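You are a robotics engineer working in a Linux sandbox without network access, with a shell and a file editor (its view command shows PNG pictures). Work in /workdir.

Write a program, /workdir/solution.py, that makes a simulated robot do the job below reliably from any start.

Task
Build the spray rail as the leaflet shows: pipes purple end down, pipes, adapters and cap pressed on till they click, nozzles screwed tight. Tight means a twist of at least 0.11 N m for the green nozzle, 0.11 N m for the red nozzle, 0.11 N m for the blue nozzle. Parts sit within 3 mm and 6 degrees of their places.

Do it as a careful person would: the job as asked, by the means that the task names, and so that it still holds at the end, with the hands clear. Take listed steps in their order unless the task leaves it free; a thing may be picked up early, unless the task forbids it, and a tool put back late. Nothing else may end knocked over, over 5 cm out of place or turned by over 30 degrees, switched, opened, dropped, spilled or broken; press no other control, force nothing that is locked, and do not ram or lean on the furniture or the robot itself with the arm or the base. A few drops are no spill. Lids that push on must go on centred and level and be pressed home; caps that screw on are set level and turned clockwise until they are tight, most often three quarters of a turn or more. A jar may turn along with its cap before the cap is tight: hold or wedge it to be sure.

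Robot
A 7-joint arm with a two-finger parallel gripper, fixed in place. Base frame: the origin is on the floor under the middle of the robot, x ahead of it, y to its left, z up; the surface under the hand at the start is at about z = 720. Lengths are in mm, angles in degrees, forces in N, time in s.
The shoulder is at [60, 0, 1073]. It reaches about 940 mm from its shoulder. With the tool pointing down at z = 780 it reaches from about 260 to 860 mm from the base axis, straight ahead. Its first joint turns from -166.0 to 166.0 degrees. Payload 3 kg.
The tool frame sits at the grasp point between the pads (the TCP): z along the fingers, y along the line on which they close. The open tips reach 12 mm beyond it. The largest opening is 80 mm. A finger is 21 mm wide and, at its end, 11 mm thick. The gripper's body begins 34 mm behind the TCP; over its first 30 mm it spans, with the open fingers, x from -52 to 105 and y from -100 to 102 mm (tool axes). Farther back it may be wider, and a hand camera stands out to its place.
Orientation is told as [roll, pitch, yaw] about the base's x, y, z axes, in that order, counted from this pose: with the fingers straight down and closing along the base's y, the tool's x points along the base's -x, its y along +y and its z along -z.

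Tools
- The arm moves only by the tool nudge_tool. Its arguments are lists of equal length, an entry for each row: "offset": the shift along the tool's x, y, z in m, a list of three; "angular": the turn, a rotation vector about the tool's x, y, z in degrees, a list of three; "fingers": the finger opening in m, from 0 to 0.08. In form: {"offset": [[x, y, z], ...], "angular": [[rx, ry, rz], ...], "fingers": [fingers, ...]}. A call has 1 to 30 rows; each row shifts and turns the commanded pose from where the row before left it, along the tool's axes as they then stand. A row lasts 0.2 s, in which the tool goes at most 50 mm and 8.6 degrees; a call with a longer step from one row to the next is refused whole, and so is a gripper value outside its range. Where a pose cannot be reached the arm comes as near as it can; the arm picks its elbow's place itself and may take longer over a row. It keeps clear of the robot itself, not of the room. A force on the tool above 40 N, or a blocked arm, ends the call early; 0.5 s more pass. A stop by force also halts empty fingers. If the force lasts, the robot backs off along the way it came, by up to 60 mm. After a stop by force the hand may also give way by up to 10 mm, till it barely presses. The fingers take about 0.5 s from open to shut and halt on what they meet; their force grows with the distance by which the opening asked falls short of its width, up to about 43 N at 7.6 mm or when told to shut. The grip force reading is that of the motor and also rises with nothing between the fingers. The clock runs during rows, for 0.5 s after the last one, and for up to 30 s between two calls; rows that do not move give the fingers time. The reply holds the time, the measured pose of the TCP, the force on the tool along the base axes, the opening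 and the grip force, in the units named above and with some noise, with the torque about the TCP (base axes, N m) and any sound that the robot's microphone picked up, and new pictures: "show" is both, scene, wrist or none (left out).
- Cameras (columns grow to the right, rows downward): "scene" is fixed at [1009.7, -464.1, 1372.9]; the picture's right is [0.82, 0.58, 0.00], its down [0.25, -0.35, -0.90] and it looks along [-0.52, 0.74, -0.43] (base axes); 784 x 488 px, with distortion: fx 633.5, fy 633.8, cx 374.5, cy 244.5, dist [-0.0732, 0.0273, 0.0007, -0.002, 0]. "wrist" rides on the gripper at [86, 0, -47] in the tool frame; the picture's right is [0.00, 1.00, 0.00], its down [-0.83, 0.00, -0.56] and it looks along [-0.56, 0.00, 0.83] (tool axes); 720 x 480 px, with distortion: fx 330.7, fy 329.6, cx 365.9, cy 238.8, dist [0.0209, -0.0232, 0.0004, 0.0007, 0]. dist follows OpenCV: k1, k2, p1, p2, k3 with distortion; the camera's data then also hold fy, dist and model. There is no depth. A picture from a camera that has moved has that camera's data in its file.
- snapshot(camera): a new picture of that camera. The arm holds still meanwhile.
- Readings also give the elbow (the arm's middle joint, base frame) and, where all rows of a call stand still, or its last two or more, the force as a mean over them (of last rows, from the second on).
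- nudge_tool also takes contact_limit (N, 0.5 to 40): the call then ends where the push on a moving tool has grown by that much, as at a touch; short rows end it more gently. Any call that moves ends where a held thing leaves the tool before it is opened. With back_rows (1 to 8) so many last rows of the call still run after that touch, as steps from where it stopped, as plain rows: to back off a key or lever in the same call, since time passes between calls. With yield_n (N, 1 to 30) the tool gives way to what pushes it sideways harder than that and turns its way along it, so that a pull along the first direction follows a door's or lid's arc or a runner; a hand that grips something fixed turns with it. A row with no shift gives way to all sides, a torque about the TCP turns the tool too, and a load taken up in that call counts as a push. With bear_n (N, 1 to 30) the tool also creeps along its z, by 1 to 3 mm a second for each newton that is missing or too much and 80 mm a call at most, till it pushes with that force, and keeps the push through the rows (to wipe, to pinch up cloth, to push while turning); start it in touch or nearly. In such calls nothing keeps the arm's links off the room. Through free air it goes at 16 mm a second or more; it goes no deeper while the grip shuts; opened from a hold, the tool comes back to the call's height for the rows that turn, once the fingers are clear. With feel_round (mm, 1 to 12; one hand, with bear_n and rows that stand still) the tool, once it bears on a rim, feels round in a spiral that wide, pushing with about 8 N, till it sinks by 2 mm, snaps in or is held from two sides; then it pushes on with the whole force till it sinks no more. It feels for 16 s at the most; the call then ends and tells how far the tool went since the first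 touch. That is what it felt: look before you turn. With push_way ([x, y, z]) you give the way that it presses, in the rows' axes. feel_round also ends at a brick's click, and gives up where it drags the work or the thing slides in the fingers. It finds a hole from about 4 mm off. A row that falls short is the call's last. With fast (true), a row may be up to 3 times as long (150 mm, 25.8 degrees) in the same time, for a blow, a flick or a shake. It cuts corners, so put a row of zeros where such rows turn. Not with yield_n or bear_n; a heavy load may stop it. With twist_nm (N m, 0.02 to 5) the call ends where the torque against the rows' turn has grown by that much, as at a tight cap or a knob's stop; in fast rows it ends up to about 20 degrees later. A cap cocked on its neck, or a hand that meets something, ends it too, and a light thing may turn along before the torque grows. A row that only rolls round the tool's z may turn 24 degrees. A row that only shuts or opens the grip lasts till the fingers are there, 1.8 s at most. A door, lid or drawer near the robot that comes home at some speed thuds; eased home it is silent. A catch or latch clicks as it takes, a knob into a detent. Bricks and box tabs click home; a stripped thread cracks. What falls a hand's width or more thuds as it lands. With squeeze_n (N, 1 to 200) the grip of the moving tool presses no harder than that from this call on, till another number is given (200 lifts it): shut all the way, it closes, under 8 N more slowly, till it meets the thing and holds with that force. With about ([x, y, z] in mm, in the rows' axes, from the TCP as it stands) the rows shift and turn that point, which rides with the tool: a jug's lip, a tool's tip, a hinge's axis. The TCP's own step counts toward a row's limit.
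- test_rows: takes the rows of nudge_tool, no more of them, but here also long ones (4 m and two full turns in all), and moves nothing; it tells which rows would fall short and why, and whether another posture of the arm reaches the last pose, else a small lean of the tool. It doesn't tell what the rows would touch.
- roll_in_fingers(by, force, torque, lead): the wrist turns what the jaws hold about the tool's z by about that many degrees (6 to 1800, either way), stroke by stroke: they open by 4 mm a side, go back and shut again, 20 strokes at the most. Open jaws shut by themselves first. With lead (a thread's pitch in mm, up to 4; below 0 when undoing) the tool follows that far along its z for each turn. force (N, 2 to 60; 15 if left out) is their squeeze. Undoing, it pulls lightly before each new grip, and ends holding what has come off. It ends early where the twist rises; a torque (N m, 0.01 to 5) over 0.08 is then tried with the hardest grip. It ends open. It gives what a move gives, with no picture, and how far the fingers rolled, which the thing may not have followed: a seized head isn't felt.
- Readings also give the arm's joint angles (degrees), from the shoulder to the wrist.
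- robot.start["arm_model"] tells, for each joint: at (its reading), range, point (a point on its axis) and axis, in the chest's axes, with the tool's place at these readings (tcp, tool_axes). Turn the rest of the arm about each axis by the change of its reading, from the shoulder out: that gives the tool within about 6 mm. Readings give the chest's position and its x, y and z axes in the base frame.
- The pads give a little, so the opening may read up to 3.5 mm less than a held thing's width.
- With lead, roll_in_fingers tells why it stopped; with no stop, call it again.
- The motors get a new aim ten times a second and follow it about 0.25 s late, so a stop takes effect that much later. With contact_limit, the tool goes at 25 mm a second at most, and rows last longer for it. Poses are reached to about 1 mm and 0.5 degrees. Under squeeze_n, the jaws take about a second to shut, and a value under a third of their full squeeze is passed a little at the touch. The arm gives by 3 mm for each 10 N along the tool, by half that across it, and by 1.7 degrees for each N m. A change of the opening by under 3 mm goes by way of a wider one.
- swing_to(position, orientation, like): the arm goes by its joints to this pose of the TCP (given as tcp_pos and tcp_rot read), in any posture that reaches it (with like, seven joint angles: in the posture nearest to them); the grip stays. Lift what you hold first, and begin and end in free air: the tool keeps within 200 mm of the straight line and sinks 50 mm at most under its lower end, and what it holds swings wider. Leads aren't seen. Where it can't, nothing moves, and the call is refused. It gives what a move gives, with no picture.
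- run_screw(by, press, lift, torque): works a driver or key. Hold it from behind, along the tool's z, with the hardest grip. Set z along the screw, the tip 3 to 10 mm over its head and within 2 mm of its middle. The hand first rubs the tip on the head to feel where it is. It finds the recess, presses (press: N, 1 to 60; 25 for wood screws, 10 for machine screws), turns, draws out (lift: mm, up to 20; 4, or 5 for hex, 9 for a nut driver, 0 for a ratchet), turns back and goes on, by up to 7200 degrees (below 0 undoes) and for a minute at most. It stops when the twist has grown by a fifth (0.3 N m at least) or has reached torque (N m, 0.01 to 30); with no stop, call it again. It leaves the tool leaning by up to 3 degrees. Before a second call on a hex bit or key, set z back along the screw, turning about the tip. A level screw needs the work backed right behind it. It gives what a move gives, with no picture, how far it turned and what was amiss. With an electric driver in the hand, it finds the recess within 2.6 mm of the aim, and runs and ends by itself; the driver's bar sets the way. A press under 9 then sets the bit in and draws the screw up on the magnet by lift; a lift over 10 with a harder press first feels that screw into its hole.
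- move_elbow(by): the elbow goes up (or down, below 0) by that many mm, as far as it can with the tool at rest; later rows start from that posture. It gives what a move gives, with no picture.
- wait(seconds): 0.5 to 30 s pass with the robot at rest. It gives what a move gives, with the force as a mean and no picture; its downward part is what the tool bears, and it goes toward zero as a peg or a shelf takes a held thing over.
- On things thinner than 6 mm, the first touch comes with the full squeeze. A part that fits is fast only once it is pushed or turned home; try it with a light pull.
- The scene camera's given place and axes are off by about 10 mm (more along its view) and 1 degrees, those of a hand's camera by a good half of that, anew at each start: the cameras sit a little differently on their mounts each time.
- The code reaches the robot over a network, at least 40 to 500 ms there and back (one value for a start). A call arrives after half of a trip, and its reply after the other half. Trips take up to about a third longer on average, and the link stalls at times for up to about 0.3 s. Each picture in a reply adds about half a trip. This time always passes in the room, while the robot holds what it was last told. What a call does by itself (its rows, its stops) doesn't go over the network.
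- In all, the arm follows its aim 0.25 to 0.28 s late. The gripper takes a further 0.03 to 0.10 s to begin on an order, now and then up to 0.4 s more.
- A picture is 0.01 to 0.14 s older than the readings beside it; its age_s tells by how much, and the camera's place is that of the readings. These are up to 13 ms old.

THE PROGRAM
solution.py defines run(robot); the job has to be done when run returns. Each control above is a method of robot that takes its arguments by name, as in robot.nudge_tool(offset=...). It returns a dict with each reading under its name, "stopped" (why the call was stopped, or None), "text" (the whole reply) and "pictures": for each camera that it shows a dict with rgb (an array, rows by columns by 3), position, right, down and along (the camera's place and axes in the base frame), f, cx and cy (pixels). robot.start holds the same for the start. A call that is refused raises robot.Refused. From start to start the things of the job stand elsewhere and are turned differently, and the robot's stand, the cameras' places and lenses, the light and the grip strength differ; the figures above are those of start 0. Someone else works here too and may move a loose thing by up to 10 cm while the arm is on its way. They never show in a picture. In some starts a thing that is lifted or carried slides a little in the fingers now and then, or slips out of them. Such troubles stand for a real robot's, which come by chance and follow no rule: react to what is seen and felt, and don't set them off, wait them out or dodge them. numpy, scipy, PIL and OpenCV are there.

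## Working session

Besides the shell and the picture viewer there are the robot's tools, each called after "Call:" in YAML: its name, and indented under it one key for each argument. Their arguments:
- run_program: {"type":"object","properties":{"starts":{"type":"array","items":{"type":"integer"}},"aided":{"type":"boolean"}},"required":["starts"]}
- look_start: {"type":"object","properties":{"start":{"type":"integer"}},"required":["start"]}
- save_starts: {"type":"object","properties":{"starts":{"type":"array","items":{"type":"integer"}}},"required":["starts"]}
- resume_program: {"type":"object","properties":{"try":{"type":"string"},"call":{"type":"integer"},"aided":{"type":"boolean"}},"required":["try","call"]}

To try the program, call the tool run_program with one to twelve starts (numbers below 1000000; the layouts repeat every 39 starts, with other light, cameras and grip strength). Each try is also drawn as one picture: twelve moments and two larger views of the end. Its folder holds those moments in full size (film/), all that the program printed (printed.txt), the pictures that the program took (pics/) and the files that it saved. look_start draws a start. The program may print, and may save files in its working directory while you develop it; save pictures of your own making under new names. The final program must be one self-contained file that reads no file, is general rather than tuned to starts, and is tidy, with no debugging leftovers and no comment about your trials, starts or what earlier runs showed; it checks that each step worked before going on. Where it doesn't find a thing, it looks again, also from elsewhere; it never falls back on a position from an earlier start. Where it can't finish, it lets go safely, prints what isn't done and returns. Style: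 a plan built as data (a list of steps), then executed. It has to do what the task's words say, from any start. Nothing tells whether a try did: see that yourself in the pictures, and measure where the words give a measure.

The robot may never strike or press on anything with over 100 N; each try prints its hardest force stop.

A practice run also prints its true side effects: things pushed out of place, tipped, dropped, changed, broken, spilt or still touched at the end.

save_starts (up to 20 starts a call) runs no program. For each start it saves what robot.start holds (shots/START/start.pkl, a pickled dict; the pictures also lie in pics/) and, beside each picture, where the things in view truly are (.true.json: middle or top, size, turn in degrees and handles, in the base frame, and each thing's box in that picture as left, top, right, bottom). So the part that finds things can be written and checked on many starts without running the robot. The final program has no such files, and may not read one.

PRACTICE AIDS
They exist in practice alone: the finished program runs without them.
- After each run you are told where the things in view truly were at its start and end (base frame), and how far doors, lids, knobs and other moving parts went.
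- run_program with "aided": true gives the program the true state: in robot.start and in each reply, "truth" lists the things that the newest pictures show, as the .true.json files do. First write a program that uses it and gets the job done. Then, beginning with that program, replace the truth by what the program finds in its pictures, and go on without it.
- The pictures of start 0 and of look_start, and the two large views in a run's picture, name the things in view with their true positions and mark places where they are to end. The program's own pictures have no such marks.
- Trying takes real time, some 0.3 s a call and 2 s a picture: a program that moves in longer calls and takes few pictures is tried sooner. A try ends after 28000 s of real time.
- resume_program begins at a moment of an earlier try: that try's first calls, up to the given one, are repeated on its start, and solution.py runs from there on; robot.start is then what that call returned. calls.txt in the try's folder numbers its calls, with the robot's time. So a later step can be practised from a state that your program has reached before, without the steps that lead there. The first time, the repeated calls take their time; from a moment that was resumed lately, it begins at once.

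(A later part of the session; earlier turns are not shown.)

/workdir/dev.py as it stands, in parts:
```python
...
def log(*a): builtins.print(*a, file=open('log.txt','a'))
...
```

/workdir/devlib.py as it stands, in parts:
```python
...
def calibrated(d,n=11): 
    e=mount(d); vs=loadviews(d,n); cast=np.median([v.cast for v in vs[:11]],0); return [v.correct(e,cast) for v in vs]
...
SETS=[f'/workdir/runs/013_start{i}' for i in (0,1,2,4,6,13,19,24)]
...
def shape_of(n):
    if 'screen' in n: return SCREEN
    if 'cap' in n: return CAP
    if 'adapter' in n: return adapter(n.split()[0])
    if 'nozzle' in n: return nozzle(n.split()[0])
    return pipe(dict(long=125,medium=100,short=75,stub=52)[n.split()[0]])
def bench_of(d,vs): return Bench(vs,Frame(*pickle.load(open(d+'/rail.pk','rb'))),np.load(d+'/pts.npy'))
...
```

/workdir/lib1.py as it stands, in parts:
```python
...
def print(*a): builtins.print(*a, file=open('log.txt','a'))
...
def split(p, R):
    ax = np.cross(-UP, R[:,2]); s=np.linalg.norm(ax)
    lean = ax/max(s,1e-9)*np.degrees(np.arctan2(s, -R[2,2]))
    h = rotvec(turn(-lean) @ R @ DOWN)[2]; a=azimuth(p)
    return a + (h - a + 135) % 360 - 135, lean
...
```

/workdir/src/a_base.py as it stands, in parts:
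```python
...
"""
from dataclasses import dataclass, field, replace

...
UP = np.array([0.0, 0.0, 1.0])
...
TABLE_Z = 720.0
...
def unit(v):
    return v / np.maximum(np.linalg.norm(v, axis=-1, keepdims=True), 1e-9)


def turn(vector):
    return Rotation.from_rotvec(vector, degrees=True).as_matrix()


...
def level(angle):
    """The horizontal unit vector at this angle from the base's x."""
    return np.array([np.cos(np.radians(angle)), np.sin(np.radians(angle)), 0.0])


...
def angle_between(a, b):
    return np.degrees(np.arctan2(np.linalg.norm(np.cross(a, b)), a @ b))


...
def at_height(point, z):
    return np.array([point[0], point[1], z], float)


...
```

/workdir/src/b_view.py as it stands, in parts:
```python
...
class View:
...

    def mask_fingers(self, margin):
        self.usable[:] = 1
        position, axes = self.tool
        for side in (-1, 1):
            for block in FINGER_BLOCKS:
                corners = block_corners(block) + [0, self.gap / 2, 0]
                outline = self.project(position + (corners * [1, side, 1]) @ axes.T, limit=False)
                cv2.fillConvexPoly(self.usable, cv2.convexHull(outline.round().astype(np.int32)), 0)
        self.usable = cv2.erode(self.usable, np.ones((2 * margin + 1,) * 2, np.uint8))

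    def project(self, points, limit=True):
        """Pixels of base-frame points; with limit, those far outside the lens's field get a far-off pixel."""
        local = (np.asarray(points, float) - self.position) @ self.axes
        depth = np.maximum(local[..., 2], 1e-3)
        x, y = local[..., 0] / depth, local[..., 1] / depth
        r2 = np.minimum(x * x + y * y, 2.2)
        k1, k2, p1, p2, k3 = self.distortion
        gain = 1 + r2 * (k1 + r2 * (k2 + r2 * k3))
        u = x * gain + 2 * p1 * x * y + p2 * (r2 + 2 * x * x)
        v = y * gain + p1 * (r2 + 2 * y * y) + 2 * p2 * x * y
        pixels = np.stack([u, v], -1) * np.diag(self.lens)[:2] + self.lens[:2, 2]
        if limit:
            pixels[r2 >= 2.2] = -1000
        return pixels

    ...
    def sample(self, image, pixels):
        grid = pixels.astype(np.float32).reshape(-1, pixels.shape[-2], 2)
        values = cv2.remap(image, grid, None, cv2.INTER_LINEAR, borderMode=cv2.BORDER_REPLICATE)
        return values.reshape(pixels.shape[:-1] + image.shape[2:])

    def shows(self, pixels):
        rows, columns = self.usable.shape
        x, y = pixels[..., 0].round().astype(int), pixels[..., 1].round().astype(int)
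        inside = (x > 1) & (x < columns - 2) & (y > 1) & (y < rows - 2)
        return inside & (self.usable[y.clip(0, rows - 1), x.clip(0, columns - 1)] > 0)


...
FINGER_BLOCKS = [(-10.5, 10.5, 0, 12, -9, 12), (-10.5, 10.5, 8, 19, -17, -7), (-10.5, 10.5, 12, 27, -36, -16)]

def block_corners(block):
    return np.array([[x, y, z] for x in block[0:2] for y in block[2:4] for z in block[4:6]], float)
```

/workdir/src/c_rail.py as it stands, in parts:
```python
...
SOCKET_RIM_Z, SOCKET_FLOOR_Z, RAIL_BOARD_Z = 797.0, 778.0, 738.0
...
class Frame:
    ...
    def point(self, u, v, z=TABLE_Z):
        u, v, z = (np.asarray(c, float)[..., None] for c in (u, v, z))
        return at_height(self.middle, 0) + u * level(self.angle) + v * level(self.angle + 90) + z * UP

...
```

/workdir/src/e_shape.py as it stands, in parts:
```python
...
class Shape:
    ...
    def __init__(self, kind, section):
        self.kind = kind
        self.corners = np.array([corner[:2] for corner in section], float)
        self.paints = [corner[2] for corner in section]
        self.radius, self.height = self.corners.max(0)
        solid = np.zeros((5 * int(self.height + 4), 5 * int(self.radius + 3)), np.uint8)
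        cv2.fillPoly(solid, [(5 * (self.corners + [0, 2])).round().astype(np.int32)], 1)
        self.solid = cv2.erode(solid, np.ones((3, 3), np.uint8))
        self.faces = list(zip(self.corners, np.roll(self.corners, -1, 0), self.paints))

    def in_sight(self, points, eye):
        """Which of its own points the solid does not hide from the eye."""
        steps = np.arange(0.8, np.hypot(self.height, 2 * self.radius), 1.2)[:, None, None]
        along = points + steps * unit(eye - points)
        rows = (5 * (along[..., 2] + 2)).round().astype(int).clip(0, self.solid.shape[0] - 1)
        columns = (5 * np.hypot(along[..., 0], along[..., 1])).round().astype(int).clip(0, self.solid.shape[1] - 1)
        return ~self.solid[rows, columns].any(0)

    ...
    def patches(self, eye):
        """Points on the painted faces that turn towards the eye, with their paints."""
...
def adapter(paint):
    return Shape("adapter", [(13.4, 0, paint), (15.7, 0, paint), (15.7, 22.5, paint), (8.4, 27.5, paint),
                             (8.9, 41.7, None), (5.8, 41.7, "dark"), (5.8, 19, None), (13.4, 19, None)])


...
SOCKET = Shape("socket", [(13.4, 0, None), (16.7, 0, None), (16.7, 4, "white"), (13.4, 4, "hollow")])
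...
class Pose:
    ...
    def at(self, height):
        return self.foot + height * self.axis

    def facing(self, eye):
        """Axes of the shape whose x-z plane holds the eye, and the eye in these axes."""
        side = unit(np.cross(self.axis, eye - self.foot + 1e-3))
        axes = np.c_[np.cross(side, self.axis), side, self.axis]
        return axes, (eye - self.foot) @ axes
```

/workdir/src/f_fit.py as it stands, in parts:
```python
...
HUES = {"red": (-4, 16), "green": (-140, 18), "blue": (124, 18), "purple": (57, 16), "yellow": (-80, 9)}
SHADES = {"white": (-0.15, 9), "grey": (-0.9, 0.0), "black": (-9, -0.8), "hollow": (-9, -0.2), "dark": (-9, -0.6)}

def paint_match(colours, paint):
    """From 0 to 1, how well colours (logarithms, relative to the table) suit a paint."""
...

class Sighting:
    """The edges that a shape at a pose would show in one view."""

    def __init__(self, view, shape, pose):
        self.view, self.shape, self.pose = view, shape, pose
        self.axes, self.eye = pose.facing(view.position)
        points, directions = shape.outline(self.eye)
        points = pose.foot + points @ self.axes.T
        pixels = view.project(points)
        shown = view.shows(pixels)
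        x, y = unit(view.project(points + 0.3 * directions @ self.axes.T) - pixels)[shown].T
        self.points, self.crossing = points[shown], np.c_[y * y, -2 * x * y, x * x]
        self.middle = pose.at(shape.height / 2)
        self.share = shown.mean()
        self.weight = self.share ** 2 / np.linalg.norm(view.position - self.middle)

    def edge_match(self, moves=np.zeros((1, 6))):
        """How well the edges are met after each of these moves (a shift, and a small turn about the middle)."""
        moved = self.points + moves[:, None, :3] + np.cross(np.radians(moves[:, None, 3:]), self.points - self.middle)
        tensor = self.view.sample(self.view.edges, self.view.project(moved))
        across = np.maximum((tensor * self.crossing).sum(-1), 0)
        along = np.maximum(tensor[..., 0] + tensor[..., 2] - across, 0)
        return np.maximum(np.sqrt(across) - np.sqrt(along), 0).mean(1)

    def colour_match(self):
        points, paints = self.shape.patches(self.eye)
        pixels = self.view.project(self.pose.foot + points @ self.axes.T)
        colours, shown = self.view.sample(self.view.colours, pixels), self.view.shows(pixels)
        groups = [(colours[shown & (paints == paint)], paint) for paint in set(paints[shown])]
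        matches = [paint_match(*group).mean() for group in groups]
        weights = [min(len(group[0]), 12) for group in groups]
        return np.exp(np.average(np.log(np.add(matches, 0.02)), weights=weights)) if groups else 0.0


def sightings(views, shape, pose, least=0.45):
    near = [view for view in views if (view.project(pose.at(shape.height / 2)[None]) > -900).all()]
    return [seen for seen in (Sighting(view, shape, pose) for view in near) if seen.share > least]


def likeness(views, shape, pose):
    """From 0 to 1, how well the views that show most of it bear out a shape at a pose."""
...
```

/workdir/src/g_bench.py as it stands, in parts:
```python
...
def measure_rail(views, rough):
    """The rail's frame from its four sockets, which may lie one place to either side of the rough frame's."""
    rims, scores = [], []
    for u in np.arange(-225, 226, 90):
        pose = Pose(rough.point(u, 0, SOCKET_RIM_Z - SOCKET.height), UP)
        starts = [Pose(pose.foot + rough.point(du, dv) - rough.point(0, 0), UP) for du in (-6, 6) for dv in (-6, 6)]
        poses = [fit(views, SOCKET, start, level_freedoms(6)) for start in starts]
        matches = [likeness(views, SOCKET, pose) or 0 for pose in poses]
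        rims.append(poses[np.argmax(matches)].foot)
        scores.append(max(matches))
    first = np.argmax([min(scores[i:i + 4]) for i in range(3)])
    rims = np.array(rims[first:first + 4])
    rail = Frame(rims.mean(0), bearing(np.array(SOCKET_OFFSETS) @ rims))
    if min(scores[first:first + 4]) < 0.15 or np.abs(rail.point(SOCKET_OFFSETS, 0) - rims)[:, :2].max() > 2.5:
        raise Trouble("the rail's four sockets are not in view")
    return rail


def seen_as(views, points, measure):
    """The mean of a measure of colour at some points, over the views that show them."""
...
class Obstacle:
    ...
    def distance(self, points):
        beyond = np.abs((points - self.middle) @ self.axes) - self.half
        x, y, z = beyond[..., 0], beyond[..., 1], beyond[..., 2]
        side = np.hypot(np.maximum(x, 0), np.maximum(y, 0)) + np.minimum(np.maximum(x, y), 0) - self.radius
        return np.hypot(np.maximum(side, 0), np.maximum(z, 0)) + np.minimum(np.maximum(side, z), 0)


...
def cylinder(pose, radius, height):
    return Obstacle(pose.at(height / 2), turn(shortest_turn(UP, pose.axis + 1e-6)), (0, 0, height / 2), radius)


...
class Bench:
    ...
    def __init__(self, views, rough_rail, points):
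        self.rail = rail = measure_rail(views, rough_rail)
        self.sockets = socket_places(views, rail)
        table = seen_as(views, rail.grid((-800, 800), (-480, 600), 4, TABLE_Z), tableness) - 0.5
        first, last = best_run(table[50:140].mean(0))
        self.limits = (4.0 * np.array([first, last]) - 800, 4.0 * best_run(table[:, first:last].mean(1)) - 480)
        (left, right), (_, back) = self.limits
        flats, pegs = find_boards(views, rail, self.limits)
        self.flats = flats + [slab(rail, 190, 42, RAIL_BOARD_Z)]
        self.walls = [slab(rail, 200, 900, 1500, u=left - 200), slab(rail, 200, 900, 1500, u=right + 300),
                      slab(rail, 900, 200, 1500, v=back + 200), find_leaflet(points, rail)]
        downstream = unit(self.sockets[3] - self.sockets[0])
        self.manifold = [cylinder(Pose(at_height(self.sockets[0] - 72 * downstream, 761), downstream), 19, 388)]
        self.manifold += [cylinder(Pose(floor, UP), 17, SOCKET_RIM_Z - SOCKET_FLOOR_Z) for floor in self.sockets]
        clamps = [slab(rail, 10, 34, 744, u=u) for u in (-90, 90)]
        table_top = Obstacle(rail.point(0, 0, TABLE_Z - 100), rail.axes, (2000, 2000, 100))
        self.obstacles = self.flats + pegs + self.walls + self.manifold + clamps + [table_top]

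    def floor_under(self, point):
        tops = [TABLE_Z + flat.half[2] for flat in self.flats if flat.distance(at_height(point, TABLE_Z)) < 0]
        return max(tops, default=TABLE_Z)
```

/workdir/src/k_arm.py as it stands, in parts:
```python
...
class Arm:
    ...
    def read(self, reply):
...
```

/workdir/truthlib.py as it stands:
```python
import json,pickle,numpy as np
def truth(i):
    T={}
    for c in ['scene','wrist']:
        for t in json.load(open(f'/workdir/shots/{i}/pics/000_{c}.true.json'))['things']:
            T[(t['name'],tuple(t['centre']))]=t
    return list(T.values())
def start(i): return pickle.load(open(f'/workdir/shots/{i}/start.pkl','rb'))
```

```bash
cd /workdir; grep -v "^snap" runs/012_start0/log.txt | head -44 | cut -c1-150 | sed "s/('sho'[^)]*), //"; echo; grep -v "^snap" runs/010_start0/log.txt | cut -c1-170 | sed "s/('sho'[^)]*), //" | awk 'NR%1==0' | tail -42
```

```text
t298.9 start [417.0, 594.6, 877.8] [-0.3, 0.1, -0.5] F [0.3, 0.2, 0.2] M [0.0, 0.0, -0.01] gap 38.6 0.1 ['mean force: [0.05, -0.04, 0.02]', 'fingers r
t300.3 go [417.2 593.8 881. ]  [417.4, 593.6, 881.7] [0.0, -0.3, 0.0] F [0.0, 0.2, 0.5] M [0.02, -0.04, 0.0] gap 39.3 0.0 ['mean force: [-0.13, 0.08, 
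t301.7 go [417.2 593.8 881. ]  [417.1, 594.5, 881.6] [0.1, 0.4, 0.0] F [1.1, -0.3, -0.5] M [0.01, -0.01, -0.01] gap 39.3 0.0 ['mean force: [0.11, 0.02
t303.0 go [417.2 593.8 881. ]  [417.6, 593.6, 880.8] [0.0, -0.3, 0.0] F [0.2, 0.7, 0.4] M [-0.01, 0.03, -0.03] gap 39.3 0.1 ['mean force: [0.16, -0.32
t304.4 go [417.2 593.8 881. ]  [416.0, 594.0, 879.8] [-0.3, 0.1, 0.0] F [0.0, -1.1, -0.8] M [-0.03, 0.05, -0.02] gap 39.3 0.1 ['mean force: [0.22, -0.
t305.6 grip  [416.0, 594.0, 879.9] [-0.3, 0.1, 0.0] F [0.5, 0.7, -0.3] M [-0.04, -0.02, 0.0] gap 23.9 43.5 ['mean force: [-0.05, -0.27, -0.1]']
t307.5 still {'bear_n': 5} [416.1, 594.1, 879.9] [-0.4, 0.1, 0.0] F [-0.4, -1.2, 5.2] M [-0.07, 0.03, 0.04] gap 23.9 42.9 ['mean force: [-0.56, -1.04,
t308.9 turn {'bear_n': 5} [416.1, 594.3, 879.9] [-0.4, 0.1, -5.8] F [-0.3, -1.9, 5.2] M [-0.07, -0.01, 0.02] gap 23.9 42.9 
   Mz 0.037 sd 0.017
      [('pur', [417.0, 594.0, 856.0], 104.0, 0), ('red', [417.0, 594.0, 878.0], 175.0, 0)]
t314.5 turn {'bear_n': 5} [416.1, 594.4, 879.8] [-0.4, 0.0, -11.8] F [-1.6, -0.9, 4.9] M [-0.03, 0.02, 0.06] gap 23.9 43.1 
   Mz 0.037 sd 0.005
      [('pur', [417.0, 594.0, 856.0], 104.0, 0), ('red', [417.0, 594.0, 878.0], 169.0, 0)]
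t320.1 turn {'bear_n': 5} [416.1, 594.4, 879.8] [-0.3, -0.1, -17.7] F [-0.4, -1.7, 5.4] M [-0.06, 0.02, 0.07] gap 23.9 43.3 
   Mz 0.047 sd 0.012
      [('pur', [417.0, 594.0, 856.0], 101.0, 0), ('red', [417.0, 594.0, 878.0], 163.0, 0)]
t325.7 turn {'bear_n': 5} [416.1, 594.4, 879.8] [-0.1, 0.0, -23.6] F [-1.4, -1.2, 6.7] M [-0.06, 0.05, 0.11] gap 23.9 43.4 
   Mz 0.047 sd 0.021
      [('pur', [417.0, 594.0, 856.0], 96.0, 0), ('red', [417.0, 594.0, 878.0], 157.0, 0)]
t331.9 still {'bear_n': 15} [416.2, 594.5, 879.7] [-0.1, -0.1, -23.9] F [-3.5, -5.2, 16.3] M [-0.14, 0.11, 0.04] gap 24.0 43.2 ['mean force: [-2.55, -
t333.3 turn {'bear_n': 15} [416.1, 594.4, 879.7] [0.1, -0.1, -29.5] F [-0.9, -2.4, 14.5] M [-0.12, 0.06, 0.15] gap 24.0 42.6 
   Mz 0.060 sd 0.016
      [('pur', [417.0, 594.0, 856.0], 95.0, 0), ('red', [417.0, 594.0, 878.0], 151.0, 0)]
t339.0 turn {'bear_n': 15} [416.2, 594.5, 879.7] [0.0, 0.0, -35.6] F [-1.6, -3.3, 15.7] M [-0.17, 0.07, 0.17] gap 24.0 42.8 
   Mz 0.057 sd 0.029
      [('pur', [417.0, 594.0, 856.0], 90.0, 0), ('red', [417.0, 594.0, 878.0], 145.0, 0)]
t344.6 turn {'bear_n': 15} [416.4, 594.7, 879.8] [0.1, 0.0, -41.7] F [-1.2, -2.0, 14.4] M [-0.15, 0.06, 0.12] gap 24.0 43.2 
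   Mz 0.067 sd 0.019
      [('pur', [417.0, 594.0, 856.0], 85.0, 0), ('red', [417.0, 594.0, 878.0], 139.0, 0)]
t350.1 turn {'bear_n': 15} [416.5, 595.0, 879.8] [0.0, 0.0, -47.7] F [-0.7, -3.8, 14.8] M [-0.18, -0.04, 0.14] gap 24.0 43.4 
   Mz 0.080 sd 0.008
      [('pur', [417.0, 594.0, 856.0], 79.0, 0), ('red', [417.0, 594.0, 878.0], 133.0, 0)]
t355.7 turn {'bear_n': 15} [416.5, 594.8, 879.8] [0.2, 0.2, -53.4] F [-1.8, -1.4, 15.2] M [-0.13, 0.08, 0.14] gap 24.0 43.0 
   Mz 0.077 sd 0.017
      [('pur', [417.0, 594.0, 856.0], 74.0, 0), ('red', [417.0, 594.0, 878.0], 127.0, 0)]
t361.9 still {'bear_n': 28} [416.6, 595.0, 879.7] [0.3, 0.2, -53.6] F [-4.4, -7.1, 27.0] M [-0.2, 0.13, 0.02] gap 23.9 43.3 ['mean force: [-4.11, -5.8
t363.4 turn {'bear_n': 28} [416.7, 595.1, 878.9] [0.3, 0.2, -59.7] F [-5.5, -6.5, 27.9] M [-0.18, 0.06, 0.18] gap 23.4 42.8 
   Mz 0.070 sd 0.000
      [('pur', [417.0, 594.0, 856.0], 73.0, 0), ('red', [417.0, 594.0, 878.0], 124.0, 0)]
t369.0 turn {'bear_n': 28} [416.8, 595.2, 878.8] [0.1, 0.4, -65.6] F [-4.4, -6.2, 25.8] M [-0.06, 0.18, 0.18] gap 23.4 42.6 
   Mz 0.097 sd 0.021
      [('pur', [417.0, 594.0, 856.0], 70.0, 0), ('red', [417.0, 594.0, 878.0], 120.0, 0)]
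t374.6 turn {'bear_n': 28} [416.9, 595.2, 878.7] [0.1, 0.3, -71.7] F [-3.8, -5.3, 27.7] M [-0.1, 0.14, 0.15] gap 23.4 43.1 
   Mz 0.090 sd 0.014

t298.9 start [417.0, 594.6, 877.8] [-0.3, 0.1, -0.5] F [0.3, 0.2, 0.2] M [0.0, 0.0, -0.01] gap 38.6 0.1 ['mean force: [0.05, -0.04, 0.02]', 'fingers rolled: 180.0', 'stro
t300.3 go [417.2 593.8 881. ]  [417.2, 593.3, 881.2] [-0.1, -0.3, 0.0] F [0.0, 0.2, 0.5] M [0.02, -0.04, 0.0] gap 39.3 0.0 ['mean force: [-0.12, 0.09, 0.12]']
t301.6 go [417.2 593.8 881. ]  [417.3, 594.3, 881.6] [0.1, 0.4, 0.0] F [1.1, -0.3, -0.5] M [0.01, -0.01, -0.01] gap 39.3 0.0 ['mean force: [0.09, 0.02, -0.1]']
t303.0 go [417.2 593.8 881. ]  [417.7, 594.0, 881.6] [-0.1, -0.3, 0.0] F [-0.1, 0.4, -0.2] M [0.02, -0.03, -0.04] gap 39.3 0.0 ['mean force: [0.05, 0.27, 0.14]']
t304.4 go [417.2 593.8 881. ]  [415.7, 593.8, 879.9] [0.3, 0.0, 0.0] F [-0.6, -0.1, 0.5] M [0.03, 0.0, -0.02] gap 39.3 0.1 ['mean force: [-0.06, -0.35, -0.3]']
   Mz 0.000 sd 0.015
t315.7 grip  [415.7, 593.9, 879.9] [0.3, 0.0, 0.0] F [0.1, 0.5, -0.1] M [-0.03, -0.01, 0.01] gap 24.0 42.9 ['mean force: [0.27, -0.03, 0.26]']
   Mz -0.005 sd 0.014
t327.2 turn  [415.8, 594.3, 879.9] [0.2, 0.0, -8.8] F [0.5, -0.9, 2.6] M [-0.01, 0.0, 0.09] gap 24.0 42.8 
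   Mz 0.024 sd 0.026
[('pur', [417.0, 594.0, 856.0], 104.0, 0), ('red', [417.0, 594.0, 878.0], 172.0, 0)]
t339.2 turn  [415.8, 594.1, 880.0] [0.5, 0.1, -17.8] F [-0.5, 2.2, -2.1] M [0.05, -0.05, 0.05] gap 24.0 42.8 
   Mz 0.049 sd 0.013
[('pur', [417.0, 594.0, 856.0], 99.0, 0), ('red', [417.0, 594.0, 878.0], 163.0, 0)]
t351.2 turn  [415.8, 594.3, 880.3] [0.3, 0.1, -26.8] F [2.8, 4.2, -1.2] M [0.14, -0.19, 0.11] gap 24.0 43.2 
   Mz 0.045 sd 0.022
[('pur', [417.0, 594.0, 857.0], 91.0, 0), ('red', [417.0, 594.0, 879.0], 154.0, 0)]
t363.1 turn  [416.1, 594.5, 880.4] [0.3, 0.3, -35.8] F [0.4, 4.5, 1.2] M [0.15, -0.03, 0.07] gap 23.7 42.8 
   Mz 0.050 sd 0.011
[('pur', [417.0, 594.0, 856.0], 83.0, 0), ('red', [417.0, 594.0, 879.0], 145.0, 0)]
t375.0 turn  [416.2, 594.5, 880.4] [0.4, 0.5, -44.7] F [1.1, 3.8, 0.6] M [0.12, -0.03, 0.1] gap 23.7 42.6 
   Mz 0.066 sd 0.014
[('pur', [417.0, 594.0, 856.0], 74.0, 1), ('red', [417.0, 594.0, 879.0], 136.0, 1)]
t386.9 turn  [416.3, 594.7, 880.3] [0.3, 0.4, -53.8] F [1.2, 3.4, 0.0] M [0.21, -0.06, 0.04] gap 23.7 43.3 
   Mz 0.060 sd 0.023
[('pur', [417.0, 594.0, 856.0], 66.0, 1), ('red', [417.0, 594.0, 878.0], 127.0, 1)]
t398.9 turn  [416.5, 594.9, 880.4] [0.2, 0.2, -62.7] F [0.0, 0.5, 1.6] M [0.01, -0.02, 0.14] gap 23.7 43.1 
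   Mz 0.034 sd 0.014
[('pur', [417.0, 594.0, 856.0], 58.0, 1), ('red', [417.0, 594.0, 879.0], 118.0, 1)]
t410.9 turn  [416.6, 594.8, 880.3] [0.2, 0.5, -71.6] F [2.7, 1.6, 1.6] M [0.07, -0.01, 0.08] gap 23.7 42.8 
   Mz 0.050 sd 0.014
[('pur', [417.0, 594.0, 856.0], 49.0, 1), ('red', [417.0, 594.0, 878.0], 109.0, 1)]
t422.8 turn  [416.8, 594.8, 879.8] [0.2, 0.5, -80.8] F [0.7, 3.0, 0.8] M [0.17, 0.0, 0.1] gap 23.7 42.3 
   Mz 0.049 sd 0.028
[('pur', [417.0, 594.0, 856.0], 41.0, 1), ('red', [417.0, 593.0, 878.0], 100.0, 1)]
t434.8 go [416.8 594.8 885.8] {'contact_limit': 8} [416.7, 594.7, 879.9] [0.2, 0.4, -80.9] F [2.9, 3.2, 0.1] M [0.11, -0.15, 0.01] gap 23.7 43.0 ["stopped in row 3: the f
t436.1 wait [416.7, 594.6, 879.9] [0.3, 0.5, -80.9] F [4.8, 6.3, 0.2] M [0.13, -0.15, 0.02] gap 23.7 42.7 ['mean force: [4.09, 6.1, 0.18]']
[('pur', [417.0, 594.0, 856.0], 41.0, 1), ('red', [417.0, 593.0, 878.0], 100.0, 1)]
t438.2 grip  [416.7, 594.6, 879.8] [0.3, 0.5, -80.9] F [-0.1, 0.4, 0.0] M [-0.01, 0.01, -0.02] gap 39.8 0.0 ['mean force: [0.17, 0.39, 0.02]']
[('pur', [417.0, 594.0, 856.0], 41.0, 1), ('red', [417.0, 593.0, 878.0], 100.0, 1)]
```

```bash
cd /workdir; df -h . | tail -1; python - <<'E'
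s=open('src/e_shape.py').read()
s=s.replace('''        self.faces = list(zip(self.corners, np.roll(self.corners, -1, 0), self.paints))
''','''        self.faces = list(zip(self.corners, np.roll(self.corners, -1, 0), self.paints))
        self.lowest = -1.0

    def above(self, height):
        """The same shape, hidden up to this height."""
        shape = copy.copy(self)
        shape.lowest = height
        return shape
''')
s=s.replace("return ~self.solid[rows, columns].any(0)","return ~self.solid[rows, columns].any(0) & (points[:, 2] > self.lowest)")
s=s.replace('''    def facing(self''','''    def in_tool(self, position, axes):
        return Pose((self.foot - position) @ axes, self.axis @ axes)

    def from_tool(self, position, axes):
        return Pose(position + axes @ self.foot, axes @ self.axis)

    @property
    def tilt(self):
        return angle_between(self.axis, UP)

    def facing(self''')
open('src/e_shape.py','w').write(s)
s=open('src/a_base.py').read()
s=s.replace("from dataclasses import dataclass, field, replace","import copy\nfrom dataclasses import dataclass")
open('src/a_base.py','w').write(s)
s=open('src/b_view.py').read()
a=s.index('    def mask_fingers('); b=s.index('    def project(')
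s=s[:a]+'''    def mask_fingers(self, margin):
        self.usable[:] = 1
        position, axes = self.tool
        for side in (-1, 1):
            for block in FINGER_BLOCKS:
                corners = block_points(block, 100) + [0, self.gap / 2, 0]
                self.hide(position + (corners * [1, side, 1]) @ axes.T, margin)

    def hide(self, corners, margin):
        """Leaves out the part of the picture that a convex thing with these corners covers."""
        outline = cv2.convexHull(self.project(corners, limit=False).clip(-5000, 5000).round().astype(np.int32))
        cv2.fillConvexPoly(self.usable, outline, 0)
        cv2.polylines(self.usable, [outline], True, 0, 2 * margin + 1)

'''+s[b:]
a=s.index('def block_corners(')
s=s[:a]+'''def block_points(block, spacing):
    """Points on the faces of a block, at most this far apart."""
    low, high = np.reshape(block, (3, 2)).T
    ticks = [np.linspace(a, b, int(np.ceil((b - a) / spacing)) + 1) for a, b in zip(low, high)]
    points = np.stack(np.meshgrid(*ticks), -1).reshape(-1, 3)
    return points[((points == low) | (points == high)).any(1)]


'''
open('src/b_view.py','w').write(s)

s=open('src/f_fit.py').read()
s=s.replace('''SHADES = {"white": (-0.15, 9), "grey": (-0.9, 0.0), "black": (-9, -0.8), "hollow": (-9, -0.2), "dark": (-9, -0.6)}''','''SHADES = {"white": (-0.15, 9), "charcoal": (-9, 0.0), "hollow": (-9, -0.2), "dark": (-9, -0.6)}''')
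a=s.index('class Sighting')
s=s[:a]+'''class Sighting:
    """What a shape at a pose would show in one view."""

    def __init__(self, view, shape, pose):
        self.view, self.shape, self.pose = view, shape, pose
        self.axes, self.eye = pose.facing(view.position)
        local, directions = shape.outline(self.eye)
        points = pose.foot + local @ self.axes.T
        pixels = view.project(points)
        shown = view.shows(pixels)
        x, y = unit(view.project(points + 0.3 * directions @ self.axes.T) - pixels)[shown].T
        self.points, self.crossing = points[shown], np.c_[y * y, -2 * x * y, x * x]
        self.at_top = local[shown, 2] > shape.height - 4
        self.middle = pose.at(shape.height / 2)
        self.share = shown.sum() / max(len(shown), 1)
        self.scale = view.lens[0, 0] / np.linalg.norm(view.position - self.middle)

    def moved(self, moves):
        """The edge points after each of these moves (a shift, and a small turn about the middle)."""
        return self.points + moves[:, None, :3] + np.cross(np.radians(moves[:, None, 3:]), self.points - self.middle)

    def edge_strengths(self, moves):
        tensor = self.view.sample(self.view.edges, self.view.project(self.moved(moves)))
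        across = np.maximum((tensor * self.crossing).sum(-1), 0)
        along = np.maximum(tensor[..., 0] + tensor[..., 2] - across, 0)
        return np.maximum(np.sqrt(across) - np.sqrt(along), 0)

    def edge_match(self):
        """How well the edges are met; the top and the rest both have to be."""
        strengths = self.edge_strengths(np.zeros((1, 6)))[0]
        groups = [strengths[group].mean() for group in (self.at_top, ~self.at_top) if group.sum() > 5]
        return np.exp(np.mean(np.log(np.add(groups, 0.01)))) if groups else 0.0

    def colours(self):
        points, paints = self.shape.patches(self.eye)
        pixels = self.view.project(self.pose.foot + points @ self.axes.T)
        shown = self.view.shows(pixels)
        return self.view.sample(self.view.colours, pixels[shown]) if shown.any() else np.zeros((0, 3)), paints[shown]

    def colour_match(self):
        colours, paints = self.colours()
        names, counts = np.unique(paints, return_counts=True)
        matches = [paint_match(colours[paints == name], name).mean() + 0.02 for name in names]
        return np.exp(np.average(np.log(matches), weights=np.minimum(counts, 12))) if matches else 0.0


def sightings(views, shape, pose, most=7):
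    """Sightings in the nearest few of the views that show a good deal of the shape."""
    seen = []
    for view in sorted(views, key=lambda view: np.linalg.norm(view.position - pose.foot)):
        if len(seen) < most and view.shows(view.project(pose.at(np.linspace(0, shape.height, 5)[:, None]))).any():
            sighting = Sighting(view, shape, pose)
            seen += [sighting] * bool(sighting.share > 0.3 and len(sighting.points) > 8)
    return seen


def likeness(views, shape, pose):
    """From 0 to 1, how well the views that show most of it bear out a shape at a pose."""
    seen = sightings(views, shape, pose)
    if not seen:
        return 0.0
    most = max(sighting.share for sighting in seen)
    scores = sorted(s.edge_match() * s.colour_match() for s in seen if s.share > most - 0.08)
    return np.sqrt(most) * np.mean(scores[int(0.35 * len(scores)):])


def freedoms(shifts=(), turns=(), lever=np.zeros(3)):
    """The ways a pose may be wrong, each as far as it is to be searched. lever leads from the pivot to the middle."""
    turning = [[*np.cross(np.radians(vector), lever), *vector] for vector in turns]
    return np.array([[*shift, 0, 0, 0] for shift in shifts] + turning, float)


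def level_freedoms(size):
    return freedoms(size * np.eye(3)[:2])


def fit(views, shape, pose, ways, rounds=3):
    """Slides and turns a pose along the given freedoms until its edges lie on those of the pictures."""
    for index in range(rounds):
        seen = sightings(views, shape, pose)
        if not seen:
            break
        nearest = seen[0]
        pixels = nearest.scale * np.linalg.norm(nearest.moved(ways) - nearest.points, axis=-1).mean(1)
        steps = np.ceil(np.maximum(pixels / 2, 1 + (len(ways) < 4)))
        while np.prod(2 * steps + 1) * len(seen) > 12000:
            steps[steps.argmax()] -= 1
        ticks = [np.linspace(-1, 1, 2 * int(count) + 1) for count in steps]
        moves = np.stack(np.meshgrid(*ticks), -1).reshape(-1, len(ways)) @ ways
        matches = sum(s.share ** 2 * s.scale * s.edge_strengths(moves).mean(1) for s in seen)
        move = moves[np.argmax(matches)]
        axis = turn(move[3:]) @ pose.axis
        pose = Pose(nearest.middle + move[:3] - shape.height / 2 * axis, axis)
        ways = ways * 0.7 / steps[:, None]
    return pose
'''
open('src/f_fit.py','w').write(s)
E
cat > src/h_parts.py <<'E'
# ---------------------------------------------------------------- finding the parts

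@dataclass(eq=False)
class Part:
    """A loose part has a pose once it is found; a fitted one is on the rail for good."""
    name: str
    shape: Shape
    paint: str
    pose: Pose = None
    fitted: bool = False
    lightness: float = None

    def obstacle(self):
        return cylinder(self.pose, self.shape.radius + 0.7, self.shape.height)

    @property
    def top(self):
        return self.pose.at(self.shape.height)


PAINTED_HEIGHT = 12.0
SURE, LIKELY = 0.33, 0.2


def spots(views, bench, paint, z):
    """Where the views agree on a patch of this paint at this height, the clearest first."""
    step = 2.5
    grid = bench.rail.grid(*bench.limits, step, z)
    stricter = {"white": -0.3, "charcoal": 0.3, "dark": 0.3}.get(paint, 0)
    share = seen_as(views, grid, lambda colours: paint_match(colours + stricter, paint)).astype(np.float32)
    contrast = cv2.GaussianBlur(share, (0, 0), 4 / step) - 0.6 * cv2.GaussianBlur(share, (0, 0), 20 / step)
    peaks = (contrast == cv2.dilate(contrast, np.ones((9, 9)))) & (contrast > 0.08)
    places = grid[peaks][np.argsort(-contrast[peaks])]
    free = np.min([thing.distance(places * [1, 1, 0] + 761 * UP) for thing in bench.walls + bench.manifold], 0) > 3
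    return places[free]


def rest_freedoms(pose, size):
    """How a part that stands or lies on a level floor can be out of place."""
    return freedoms(size * np.eye(3)[:2], [] if abs(pose.axis[2]) > 0.9 else [size * UP])


def guesses(views, bench, part, posture, taken):
    """Rough poses for a part that stands (1), lies (0) or stands on its head (-1)."""
    shape = part.shape
    marks = [(PAINTED_HEIGHT, part.paint)] + [(shape.height, "dark")] * (shape.kind == "adapter" and posture == 1)
    axes = [posture * UP] if posture else [level(angle) for angle in range(0, 360, 15)]
    for height, paint in marks:
        rise = {1: height, 0: shape.radius, -1: shape.height - height}[posture]
        places = spots(views, bench, paint, TABLE_Z + rise + 2)
        for spot in [spot for spot in places if all(thing.distance(spot) > 1 for thing in taken)][:8]:
            anchor = at_height(spot, bench.floor_under(spot) + rise)
            poses = [Pose(anchor - height * axis, axis) for axis in axes]
            suits = [max([s.colour_match() for s in sightings(views, shape, pose, 3)], default=0) for pose in poses]
            yield from (pose for pose, suit in zip(poses, suits) if suit > max(0.2, 0.8 * max(suits)))


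def share_out(finds, wanted):
    """Gives each part its best find, the surest first, with no two in one place."""
    chosen = {}
    for score, shape, pose in sorted(finds, key=lambda find: -find[0]):
        core = pose.at(np.linspace(4, shape.height - 4, 6)[:, None])
        free = all(cylinder(other, part.shape.radius, part.shape.height).distance(core).min() > 3
                   for part, (_, other) in chosen.items())
        takers = [part for part in wanted if part.shape is shape and part not in chosen]
        if free and takers and score > LIKELY:
            chosen[takers[0]] = (score, pose)
    return chosen


def search(views, bench, wanted, taken):
    """Looks for parts in some views, and gives a pose to those that it finds."""
    finds, chosen = [], {}
    for posture in (1, -1, 0):
        sure = [part for part, (score, _) in chosen.items() if score > SURE and (posture == 0 or part.shape.kind == "pipe")]
        known = taken + [cylinder(chosen[part][1], part.shape.radius, part.shape.height) for part in sure]
        for shape, part in {part.shape: part for part in wanted if part not in sure}.items():
            for guess in guesses(views, bench, part, posture, known):
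                pose = fit(views, shape, guess, rest_freedoms(guess, 9), 2)
                finds.append((likeness(views, shape, pose), shape, pose))
        chosen = share_out(finds, wanted)
    for part, (_, pose) in chosen.items():
        part.pose = fit(views, part.shape, pose, rest_freedoms(pose, 1.5))
        colours, paints = map(np.concatenate, zip(*[s.colours() for s in sightings(views, part.shape, part.pose)]))
        part.lightness = np.percentile(colours[paints == part.paint].mean(1), 20)
    return {part: score for part, (score, _) in chosen.items()}


E
cat >> devlib.py <<'E'
def all_parts():
    ch=adapter('charcoal')
    return [Part(n,ch if p=='charcoal' else shape_of(n),p) for n,p in [('long riser','purple'),('medium riser','purple'),('short riser','purple'),('stub pipe','purple'),('purple adapter','purple'),('black adapter','charcoal'),('grey adapter','charcoal'),('red nozzle','red'),('green nozzle','green'),('blue nozzle','blue')]+[('yellow screen','yellow')]*3+[('flush cap','white')]]
E
cat > t.py <<'E'
from devlib import *
for k,d in enumerate(SETS):
    vs=calibrated(d); b=bench_of(d,vs); T=truth0(int(d.split('start')[-1])); t0=time.time()
    P=all_parts(); sc=search(vs,b,P,[]); out=[]
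    for p in P:
        if p.pose is None: out.append(p.name+' MISSING'); continue
        c=p.pose.at(p.shape.height/2); near=min(T,key=lambda t:np.linalg.norm(c-t['centre']))
        out.append('%s%s %.2f e%.1f%s%s'%(p.name[:6],'' if near['name']==p.name else '='+near['name'][:6],sc[p],np.linalg.norm(c-near['centre']),' T%.0f'%p.pose.tilt if p.pose.tilt>1 else '',' L%.2f'%p.lightness if p.paint=='charcoal' else ''))
    print(d[-7:],'%.0fs'%(time.time()-t0),' | '.join(out))
E
python t.py
```

```text
/dev/vda        252G  1.8G   80G   3% /
_start0 16s long r 0.51 e0.7 | medium riser MISSING | short  0.43 e0.9 | stub p 0.43 e0.5 | purple 0.40 e1.1 | black  0.48 e0.4 L-1.30 | grey a 0.35 e0.4 L-0.69 | red no 0.50 e1.0 | green  0.47 e0.9 | blue n 0.48 e1.0 | yellow 0.57 e0.7 | yellow 0.43 e0.5 | yellow 0.38 e0.2 | flush  0.44 e0.7
_start1 23s long r 0.46 e0.6 | medium 0.20 e0.2 | short  0.42 e0.9 | stub p 0.55 e0.3 | purple 0.41 e0.7 | black  0.49 e0.3 L-1.20 | grey a 0.38 e0.2 L-0.80 | red no 0.48 e1.2 | green  0.41 e0.9 | blue n 0.49 e0.9 | yellow 0.45 e0.4 | yellow 0.42 e0.6 | yellow 0.29 e0.5 | flush  0.40 e0.8
_start2 17s long r 0.46 e0.8 | medium 0.34 e0.9 | short  0.45 e0.8 T90 | stub p 0.37 e0.4 | purple 0.38 e1.1 | black  0.44 e0.3 L-1.28 | grey a 0.37 e0.4 L-0.75 | red no 0.49 e1.2 | green  0.43 e1.0 | blue n 0.46 e1.2 | yellow 0.45 e1.1 | yellow 0.44 e0.3 | yellow 0.41 e0.7 | flush  0.48 e1.1
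_start4 19s long r 0.53 e0.7 | medium 0.43 e0.7 | short  0.50 e0.6 | stub p 0.37 e0.5 | purple 0.42 e1.0 | black  0.48 e0.9 L-1.28 | grey a 0.38 e1.4 L-0.77 | red no 0.49 e0.9 | green  0.49 e0.8 | blue n 0.48 e0.9 | yellow 0.43 e0.7 | yellow 0.40 e1.0 | yellow 0.26 e0.4 | flush  0.37 e0.8
_start6 28s long r 0.57 e1.1 | medium 0.24 e1.4 | short  0.42 e0.9 | stub p 0.50 e0.6 | purple 0.44 e0.7 | black  0.41 e0.5 L-1.23 | grey a 0.31 e0.5 L-0.58 | red no 0.52 e1.4 | green  0.50 e1.1 | blue n 0.49 e1.1 | yellow 0.48 e0.3 | yellow 0.41 e0.3 | yellow 0.35 e0.7 | flush  0.43 e0.9
start13 15s long r 0.47 e0.5 | medium 0.61 e0.2 | short  0.51 e0.8 T90 | stub p 0.52 e0.6 | purple 0.39 e0.9 | black  0.41 e0.5 L-1.17 | grey a 0.38 e1.0 L-0.71 | red no 0.50 e0.9 | green  0.48 e0.9 | blue n 0.45 e1.1 | yellow 0.42 e0.5 | yellow 0.41 e0.5 | yellow 0.41 e1.3 | flush  0.42 e1.0
start19 17s long r 0.52 e1.0 | medium 0.30 e0.2 | short  0.48 e1.1 | stub p 0.44 e0.5 | purple 0.40 e1.1 | black  0.44 e0.5 L-1.23 | grey a 0.34 e0.8 L-0.84 | red no 0.49 e1.0 | green  0.46 e1.0 | blue n 0.49 e1.3 | yellow 0.47 e1.2 | yellow 0.46 e1.0 | yellow 0.44 e1.3 | flush  0.42 e0.8
start24 13s long r 0.40 e0.6 | medium 0.43 e0.5 | short  0.39 e1.1 | stub p 0.53 e0.2 | purple 0.41 e0.4 | black  0.37 e1.0 L-1.23 | grey a 0.35 e0.7 L-0.81 | red no 0.50 e0.8 | green  0.46 e1.1 | blue n 0.47 e1.0 | yellow 0.45 e0.3 | yellow 0.44 e0.5 | yellow 0.42 e0.4 | flush  0.38 e0.5
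```

```bash
cd /workdir; python - <<'E'
s=open('src/f_fit.py').read()
s=s.replace('''    def __init__(self, view, shape, pose):
        self.view, self.shape, self.pose = view, shape, pose
        self.axes, self.eye = pose.facing(view.position)
        local, directions = shape.outline(self.eye)
        points = pose.foot + local @ self.axes.T
        pixels = view.project(points)
        shown = view.shows(pixels)
''','''    def __init__(self, view, shape, pose, blockers):
        self.view, self.shape, self.pose = view, shape, pose
        self.middle = pose.at(shape.height / 2)
        sight = self.middle + np.linspace(0, 1, 25)[:, None] * (view.position - self.middle)
        self.blockers = [thing for thing in blockers if thing.distance(sight).min() < shape.height / 2 + shape.radius]
        self.axes, self.eye = pose.facing(view.position)
        local, directions = shape.outline(self.eye)
        points = pose.foot + local @ self.axes.T
        pixels, shown = self.locate(points)
''').replace('''        self.middle = pose.at(shape.height / 2)
        self.share''','''        self.share''')
s=s.replace('''    def moved(self''','''    def locate(self, points):
        """The pixels of some points, and which of them the view shows with nothing in the way."""
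        pixels = self.view.project(points)
        shown = self.view.shows(pixels)
        sight = points + np.geomspace(3, 200, 22)[:, None, None] * unit(self.view.position - points)
        for thing in self.blockers:
            shown[shown] = thing.distance(sight[:, shown]).min(0) > 0
        return pixels, shown

    def moved(self''')
s=s.replace('''        pixels = self.view.project(self.pose.foot + points @ self.axes.T)
        shown = self.view.shows(pixels)
        return''','''        pixels, shown = self.locate(self.pose.foot + points @ self.axes.T)
        return''')
a=s.index('def sightings(')
s=s[:a]+'''class Matcher:
    """Compares shapes with some views, in which known things may stand in the way."""

    def __init__(self, views, blockers=()):
        self.views, self.blockers = views, blockers

    def sightings(self, shape, pose, most=6):
        """Sightings in the few views that show most of the shape and are nearest."""
        axis = pose.at(np.linspace(0, shape.height, 4)[:, None])
        seen = [Sighting(view, shape, pose, self.blockers) for view in self.views if view.shows(view.project(axis)).any()]
        seen = [sighting for sighting in seen if sighting.share > 0.25 and len(sighting.points) > 8]
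        return sorted(seen, key=lambda sighting: -sighting.share ** 2 * sighting.scale)[:most]

    def likeness(self, shape, pose):
        """From 0 to 1, how well the views that show most of it bear out a shape at a pose."""
        seen = self.sightings(shape, pose)
        if not seen:
            return 0.0
        most = max(sighting.share for sighting in seen)
        scores = sorted(s.edge_match() * s.colour_match() for s in seen if s.share > most - 0.1)
        return np.sqrt(most) * np.mean(scores[int(0.35 * len(scores)):])

    def fit(self, shape, pose, ways, rounds=3):
        """Slides and turns a pose along the given freedoms until its edges lie on those of the pictures."""
        seen, move = self.sightings(shape, pose), np.zeros(6)
        for index in range(rounds if seen else 0):
            if index == 2:
                seen, move = self.sightings(shape, pose) or seen, np.zeros(6)
            best = seen[0]
            pixels = best.scale * np.linalg.norm(best.moved(ways) - best.points, axis=-1).mean(1)
            steps = np.ceil(np.maximum(pixels / 2, 1 + (len(ways) < 4)))
            while np.prod(2 * steps + 1) * len(seen) > 10000:
                steps[steps.argmax()] -= 1
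            ticks = [np.linspace(-1, 1, 2 * int(count) + 1) for count in steps]
            moves = move + np.stack(np.meshgrid(*ticks), -1).reshape(-1, len(ways)) @ ways
            move = moves[np.argmax(sum(s.share ** 2 * s.scale * s.edge_strengths(moves).mean(1) for s in seen))]
            axis = turn(move[3:]) @ best.pose.axis
            pose = Pose(best.middle + move[:3] - shape.height / 2 * axis, axis)
            ways = ways * 0.7 / steps[:, None]
        return pose


def freedoms(shifts=(), turns=(), lever=np.zeros(3)):
    """The ways a pose may be wrong, each as far as it is to be searched. lever leads from the pivot to the middle."""
    turning = [[*np.cross(np.radians(vector), lever), *vector] for vector in turns]
    return np.array([[*shift, 0, 0, 0] for shift in shifts] + turning, float)


def level_freedoms(size):
    return freedoms(size * np.eye(3)[:2])


'''
open('src/f_fit.py','w').write(s)
s=open('src/g_bench.py').read()
a=s.index("    rims, scores = [], []"); b=s.index("    first = np.argmax([min(scores")
s=s[:a]+'''    matcher, rims, scores = Matcher(views), [], []
    for u in np.arange(-225, 226, 90):
        pose = matcher.fit(SOCKET, Pose(rough.point(u, 0, SOCKET_RIM_Z - SOCKET.height), UP), level_freedoms(16))
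        rims.append(pose.foot)
        scores.append(matcher.likeness(SOCKET, pose))
'''+s[b:]
open('src/g_bench.py','w').write(s)
s=open('src/h_parts.py').read()
s=s.replace("def guesses(views, bench, part, posture, taken):","def guesses(matcher, bench, part, posture, taken):").replace("places = spots(views,","places = spots(matcher.views,")
s=s.replace('''            suits = [max([s.colour_match() for s in sightings(views, shape, pose, 3)], default=0) for pose in poses]
''','''            best = Matcher([sighting.view for sighting in matcher.sightings(shape, poses[0], 3)])
            suits = [max([s.colour_match() for s in best.sightings(shape, pose)], default=0) for pose in poses]
''')
s=s.replace("    finds, chosen = [], {}\n","    matcher, finds, chosen = Matcher(views, bench.rail_body + taken), [], {}\n").replace("guesses(views, bench, part, posture, known)","guesses(matcher, bench, part, posture, known)")
s=s.replace("fit(views, ","matcher.fit(").replace("likeness(views, ","matcher.likeness(").replace("sightings(views, part.shape","matcher.sightings(part.shape")
open('src/h_parts.py','w').write(s)
s=open('src/g_bench.py').read()
s=s.replace("        clamps = [","        self.rail_body = self.manifold + self.flats[-1:]\n        clamps = [")
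open('src/g_bench.py','w').write(s)
E
python t.py
```

```text
_start0 26s long r 0.51 e0.7 | medium 0.32 e0.8 | short  0.42 e0.9 | stub p 0.39 e0.4 | purple 0.40 e1.1 | black  0.47 e0.4 L-1.29 | grey a 0.36 e0.6 L-0.64 | red no 0.51 e1.1 | green  0.46 e0.9 | blue n 0.47 e1.0 | yellow 0.59 e0.7 | yellow 0.43 e0.5 | yellow 0.39 e0.2 | flush  0.44 e0.7
_start1 16s long r 0.58 e0.6 | medium 0.36 e0.3 | short  0.37 e0.9 | stub p 0.59 e0.4 | purple 0.41 e0.8 | black  0.49 e0.3 L-1.20 | grey a 0.38 e0.2 L-0.81 | red no 0.48 e1.1 | green  0.42 e0.9 | blue n 0.48 e0.9 | yellow 0.46 e0.4 | yellow 0.41 e0.7 | yellow 0.39 e0.5 | flush  0.42 e0.8
_start2 22s long r 0.46 e0.8 | medium 0.35 e0.9 | short  0.45 e0.8 T90 | stub p 0.38 e0.3 | purple 0.38 e1.1 | black  0.44 e0.6 L-1.26 | grey a 0.37 e0.5 L-0.76 | red no 0.49 e1.1 | green  0.42 e1.0 | blue n 0.46 e1.2 | yellow 0.44 e0.4 | yellow 0.43 e1.1 | yellow 0.40 e0.7 | flush  0.50 e1.0
_start4 16s long r 0.52 e0.7 | medium 0.50 e0.7 | short  0.44 e0.7 | stub p 0.56 e0.4 | purple 0.41 e1.0 | black  0.48 e0.8 L-1.28 | grey a 0.38 e1.4 L-0.77 | red no 0.49 e0.9 | green  0.48 e0.8 | blue n 0.48 e0.9 | yellow 0.45 e1.8 T180 | yellow 0.44 e0.7 | yellow 0.40 e1.0 | flush  0.39 e0.8
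_start6 28s long r 0.53 e1.1 | medium riser MISSING | short  0.46 e0.9 | stub p 0.53 e0.6 | purple 0.45 e0.6 | black  0.41 e0.5 L-1.24 | grey a 0.32 e0.5 L-0.60 | red no 0.52 e1.4 | green  0.50 e1.0 | blue n 0.50 e1.1 | yellow 0.48 e0.4 | yellow 0.42 e0.4 | yellow 0.38 e0.5 | flush  0.46 e0.9
start13 18s long r 0.46 e0.5 | medium 0.47 e0.2 | short riser MISSING | stub p 0.52 e0.6 | purple 0.39 e0.8 | black  0.45 e0.7 L-1.17 | grey a 0.37 e1.2 L-0.71 | red no 0.51 e0.9 | green  0.49 e0.9 | blue n 0.45 e1.1 | yellow 0.44 e1.2 | yellow 0.42 e0.5 | yellow 0.42 e0.5 | flush  0.42 e1.0
start19 23s long r 0.51 e0.9 | medium 0.28 e0.2 | short  0.49 e1.1 | stub p 0.48 e0.6 | purple 0.40 e1.2 | black  0.43 e0.5 L-1.23 | grey a 0.35 e0.9 L-0.83 | red no 0.50 e1.0 | green  0.46 e0.9 | blue n 0.48 e1.3 | yellow 0.46 e1.0 | yellow 0.44 e1.2 | yellow 0.40 e1.2 | flush  0.42 e0.9
start24 21s long r 0.44 e0.6 | medium 0.24 e0.6 | short  0.40 e1.2 | stub p 0.54 e0.1 | purple 0.41 e0.4 | black  0.37 e1.0 L-1.21 | grey a 0.35 e0.7 L-0.81 | red no 0.51 e0.8 | green  0.47 e1.1 | blue n 0.47 e1.0 | yellow 0.45 e0.3 | yellow 0.45 e0.5 | yellow 0.41 e0.3 | flush  0.40 e0.5
```

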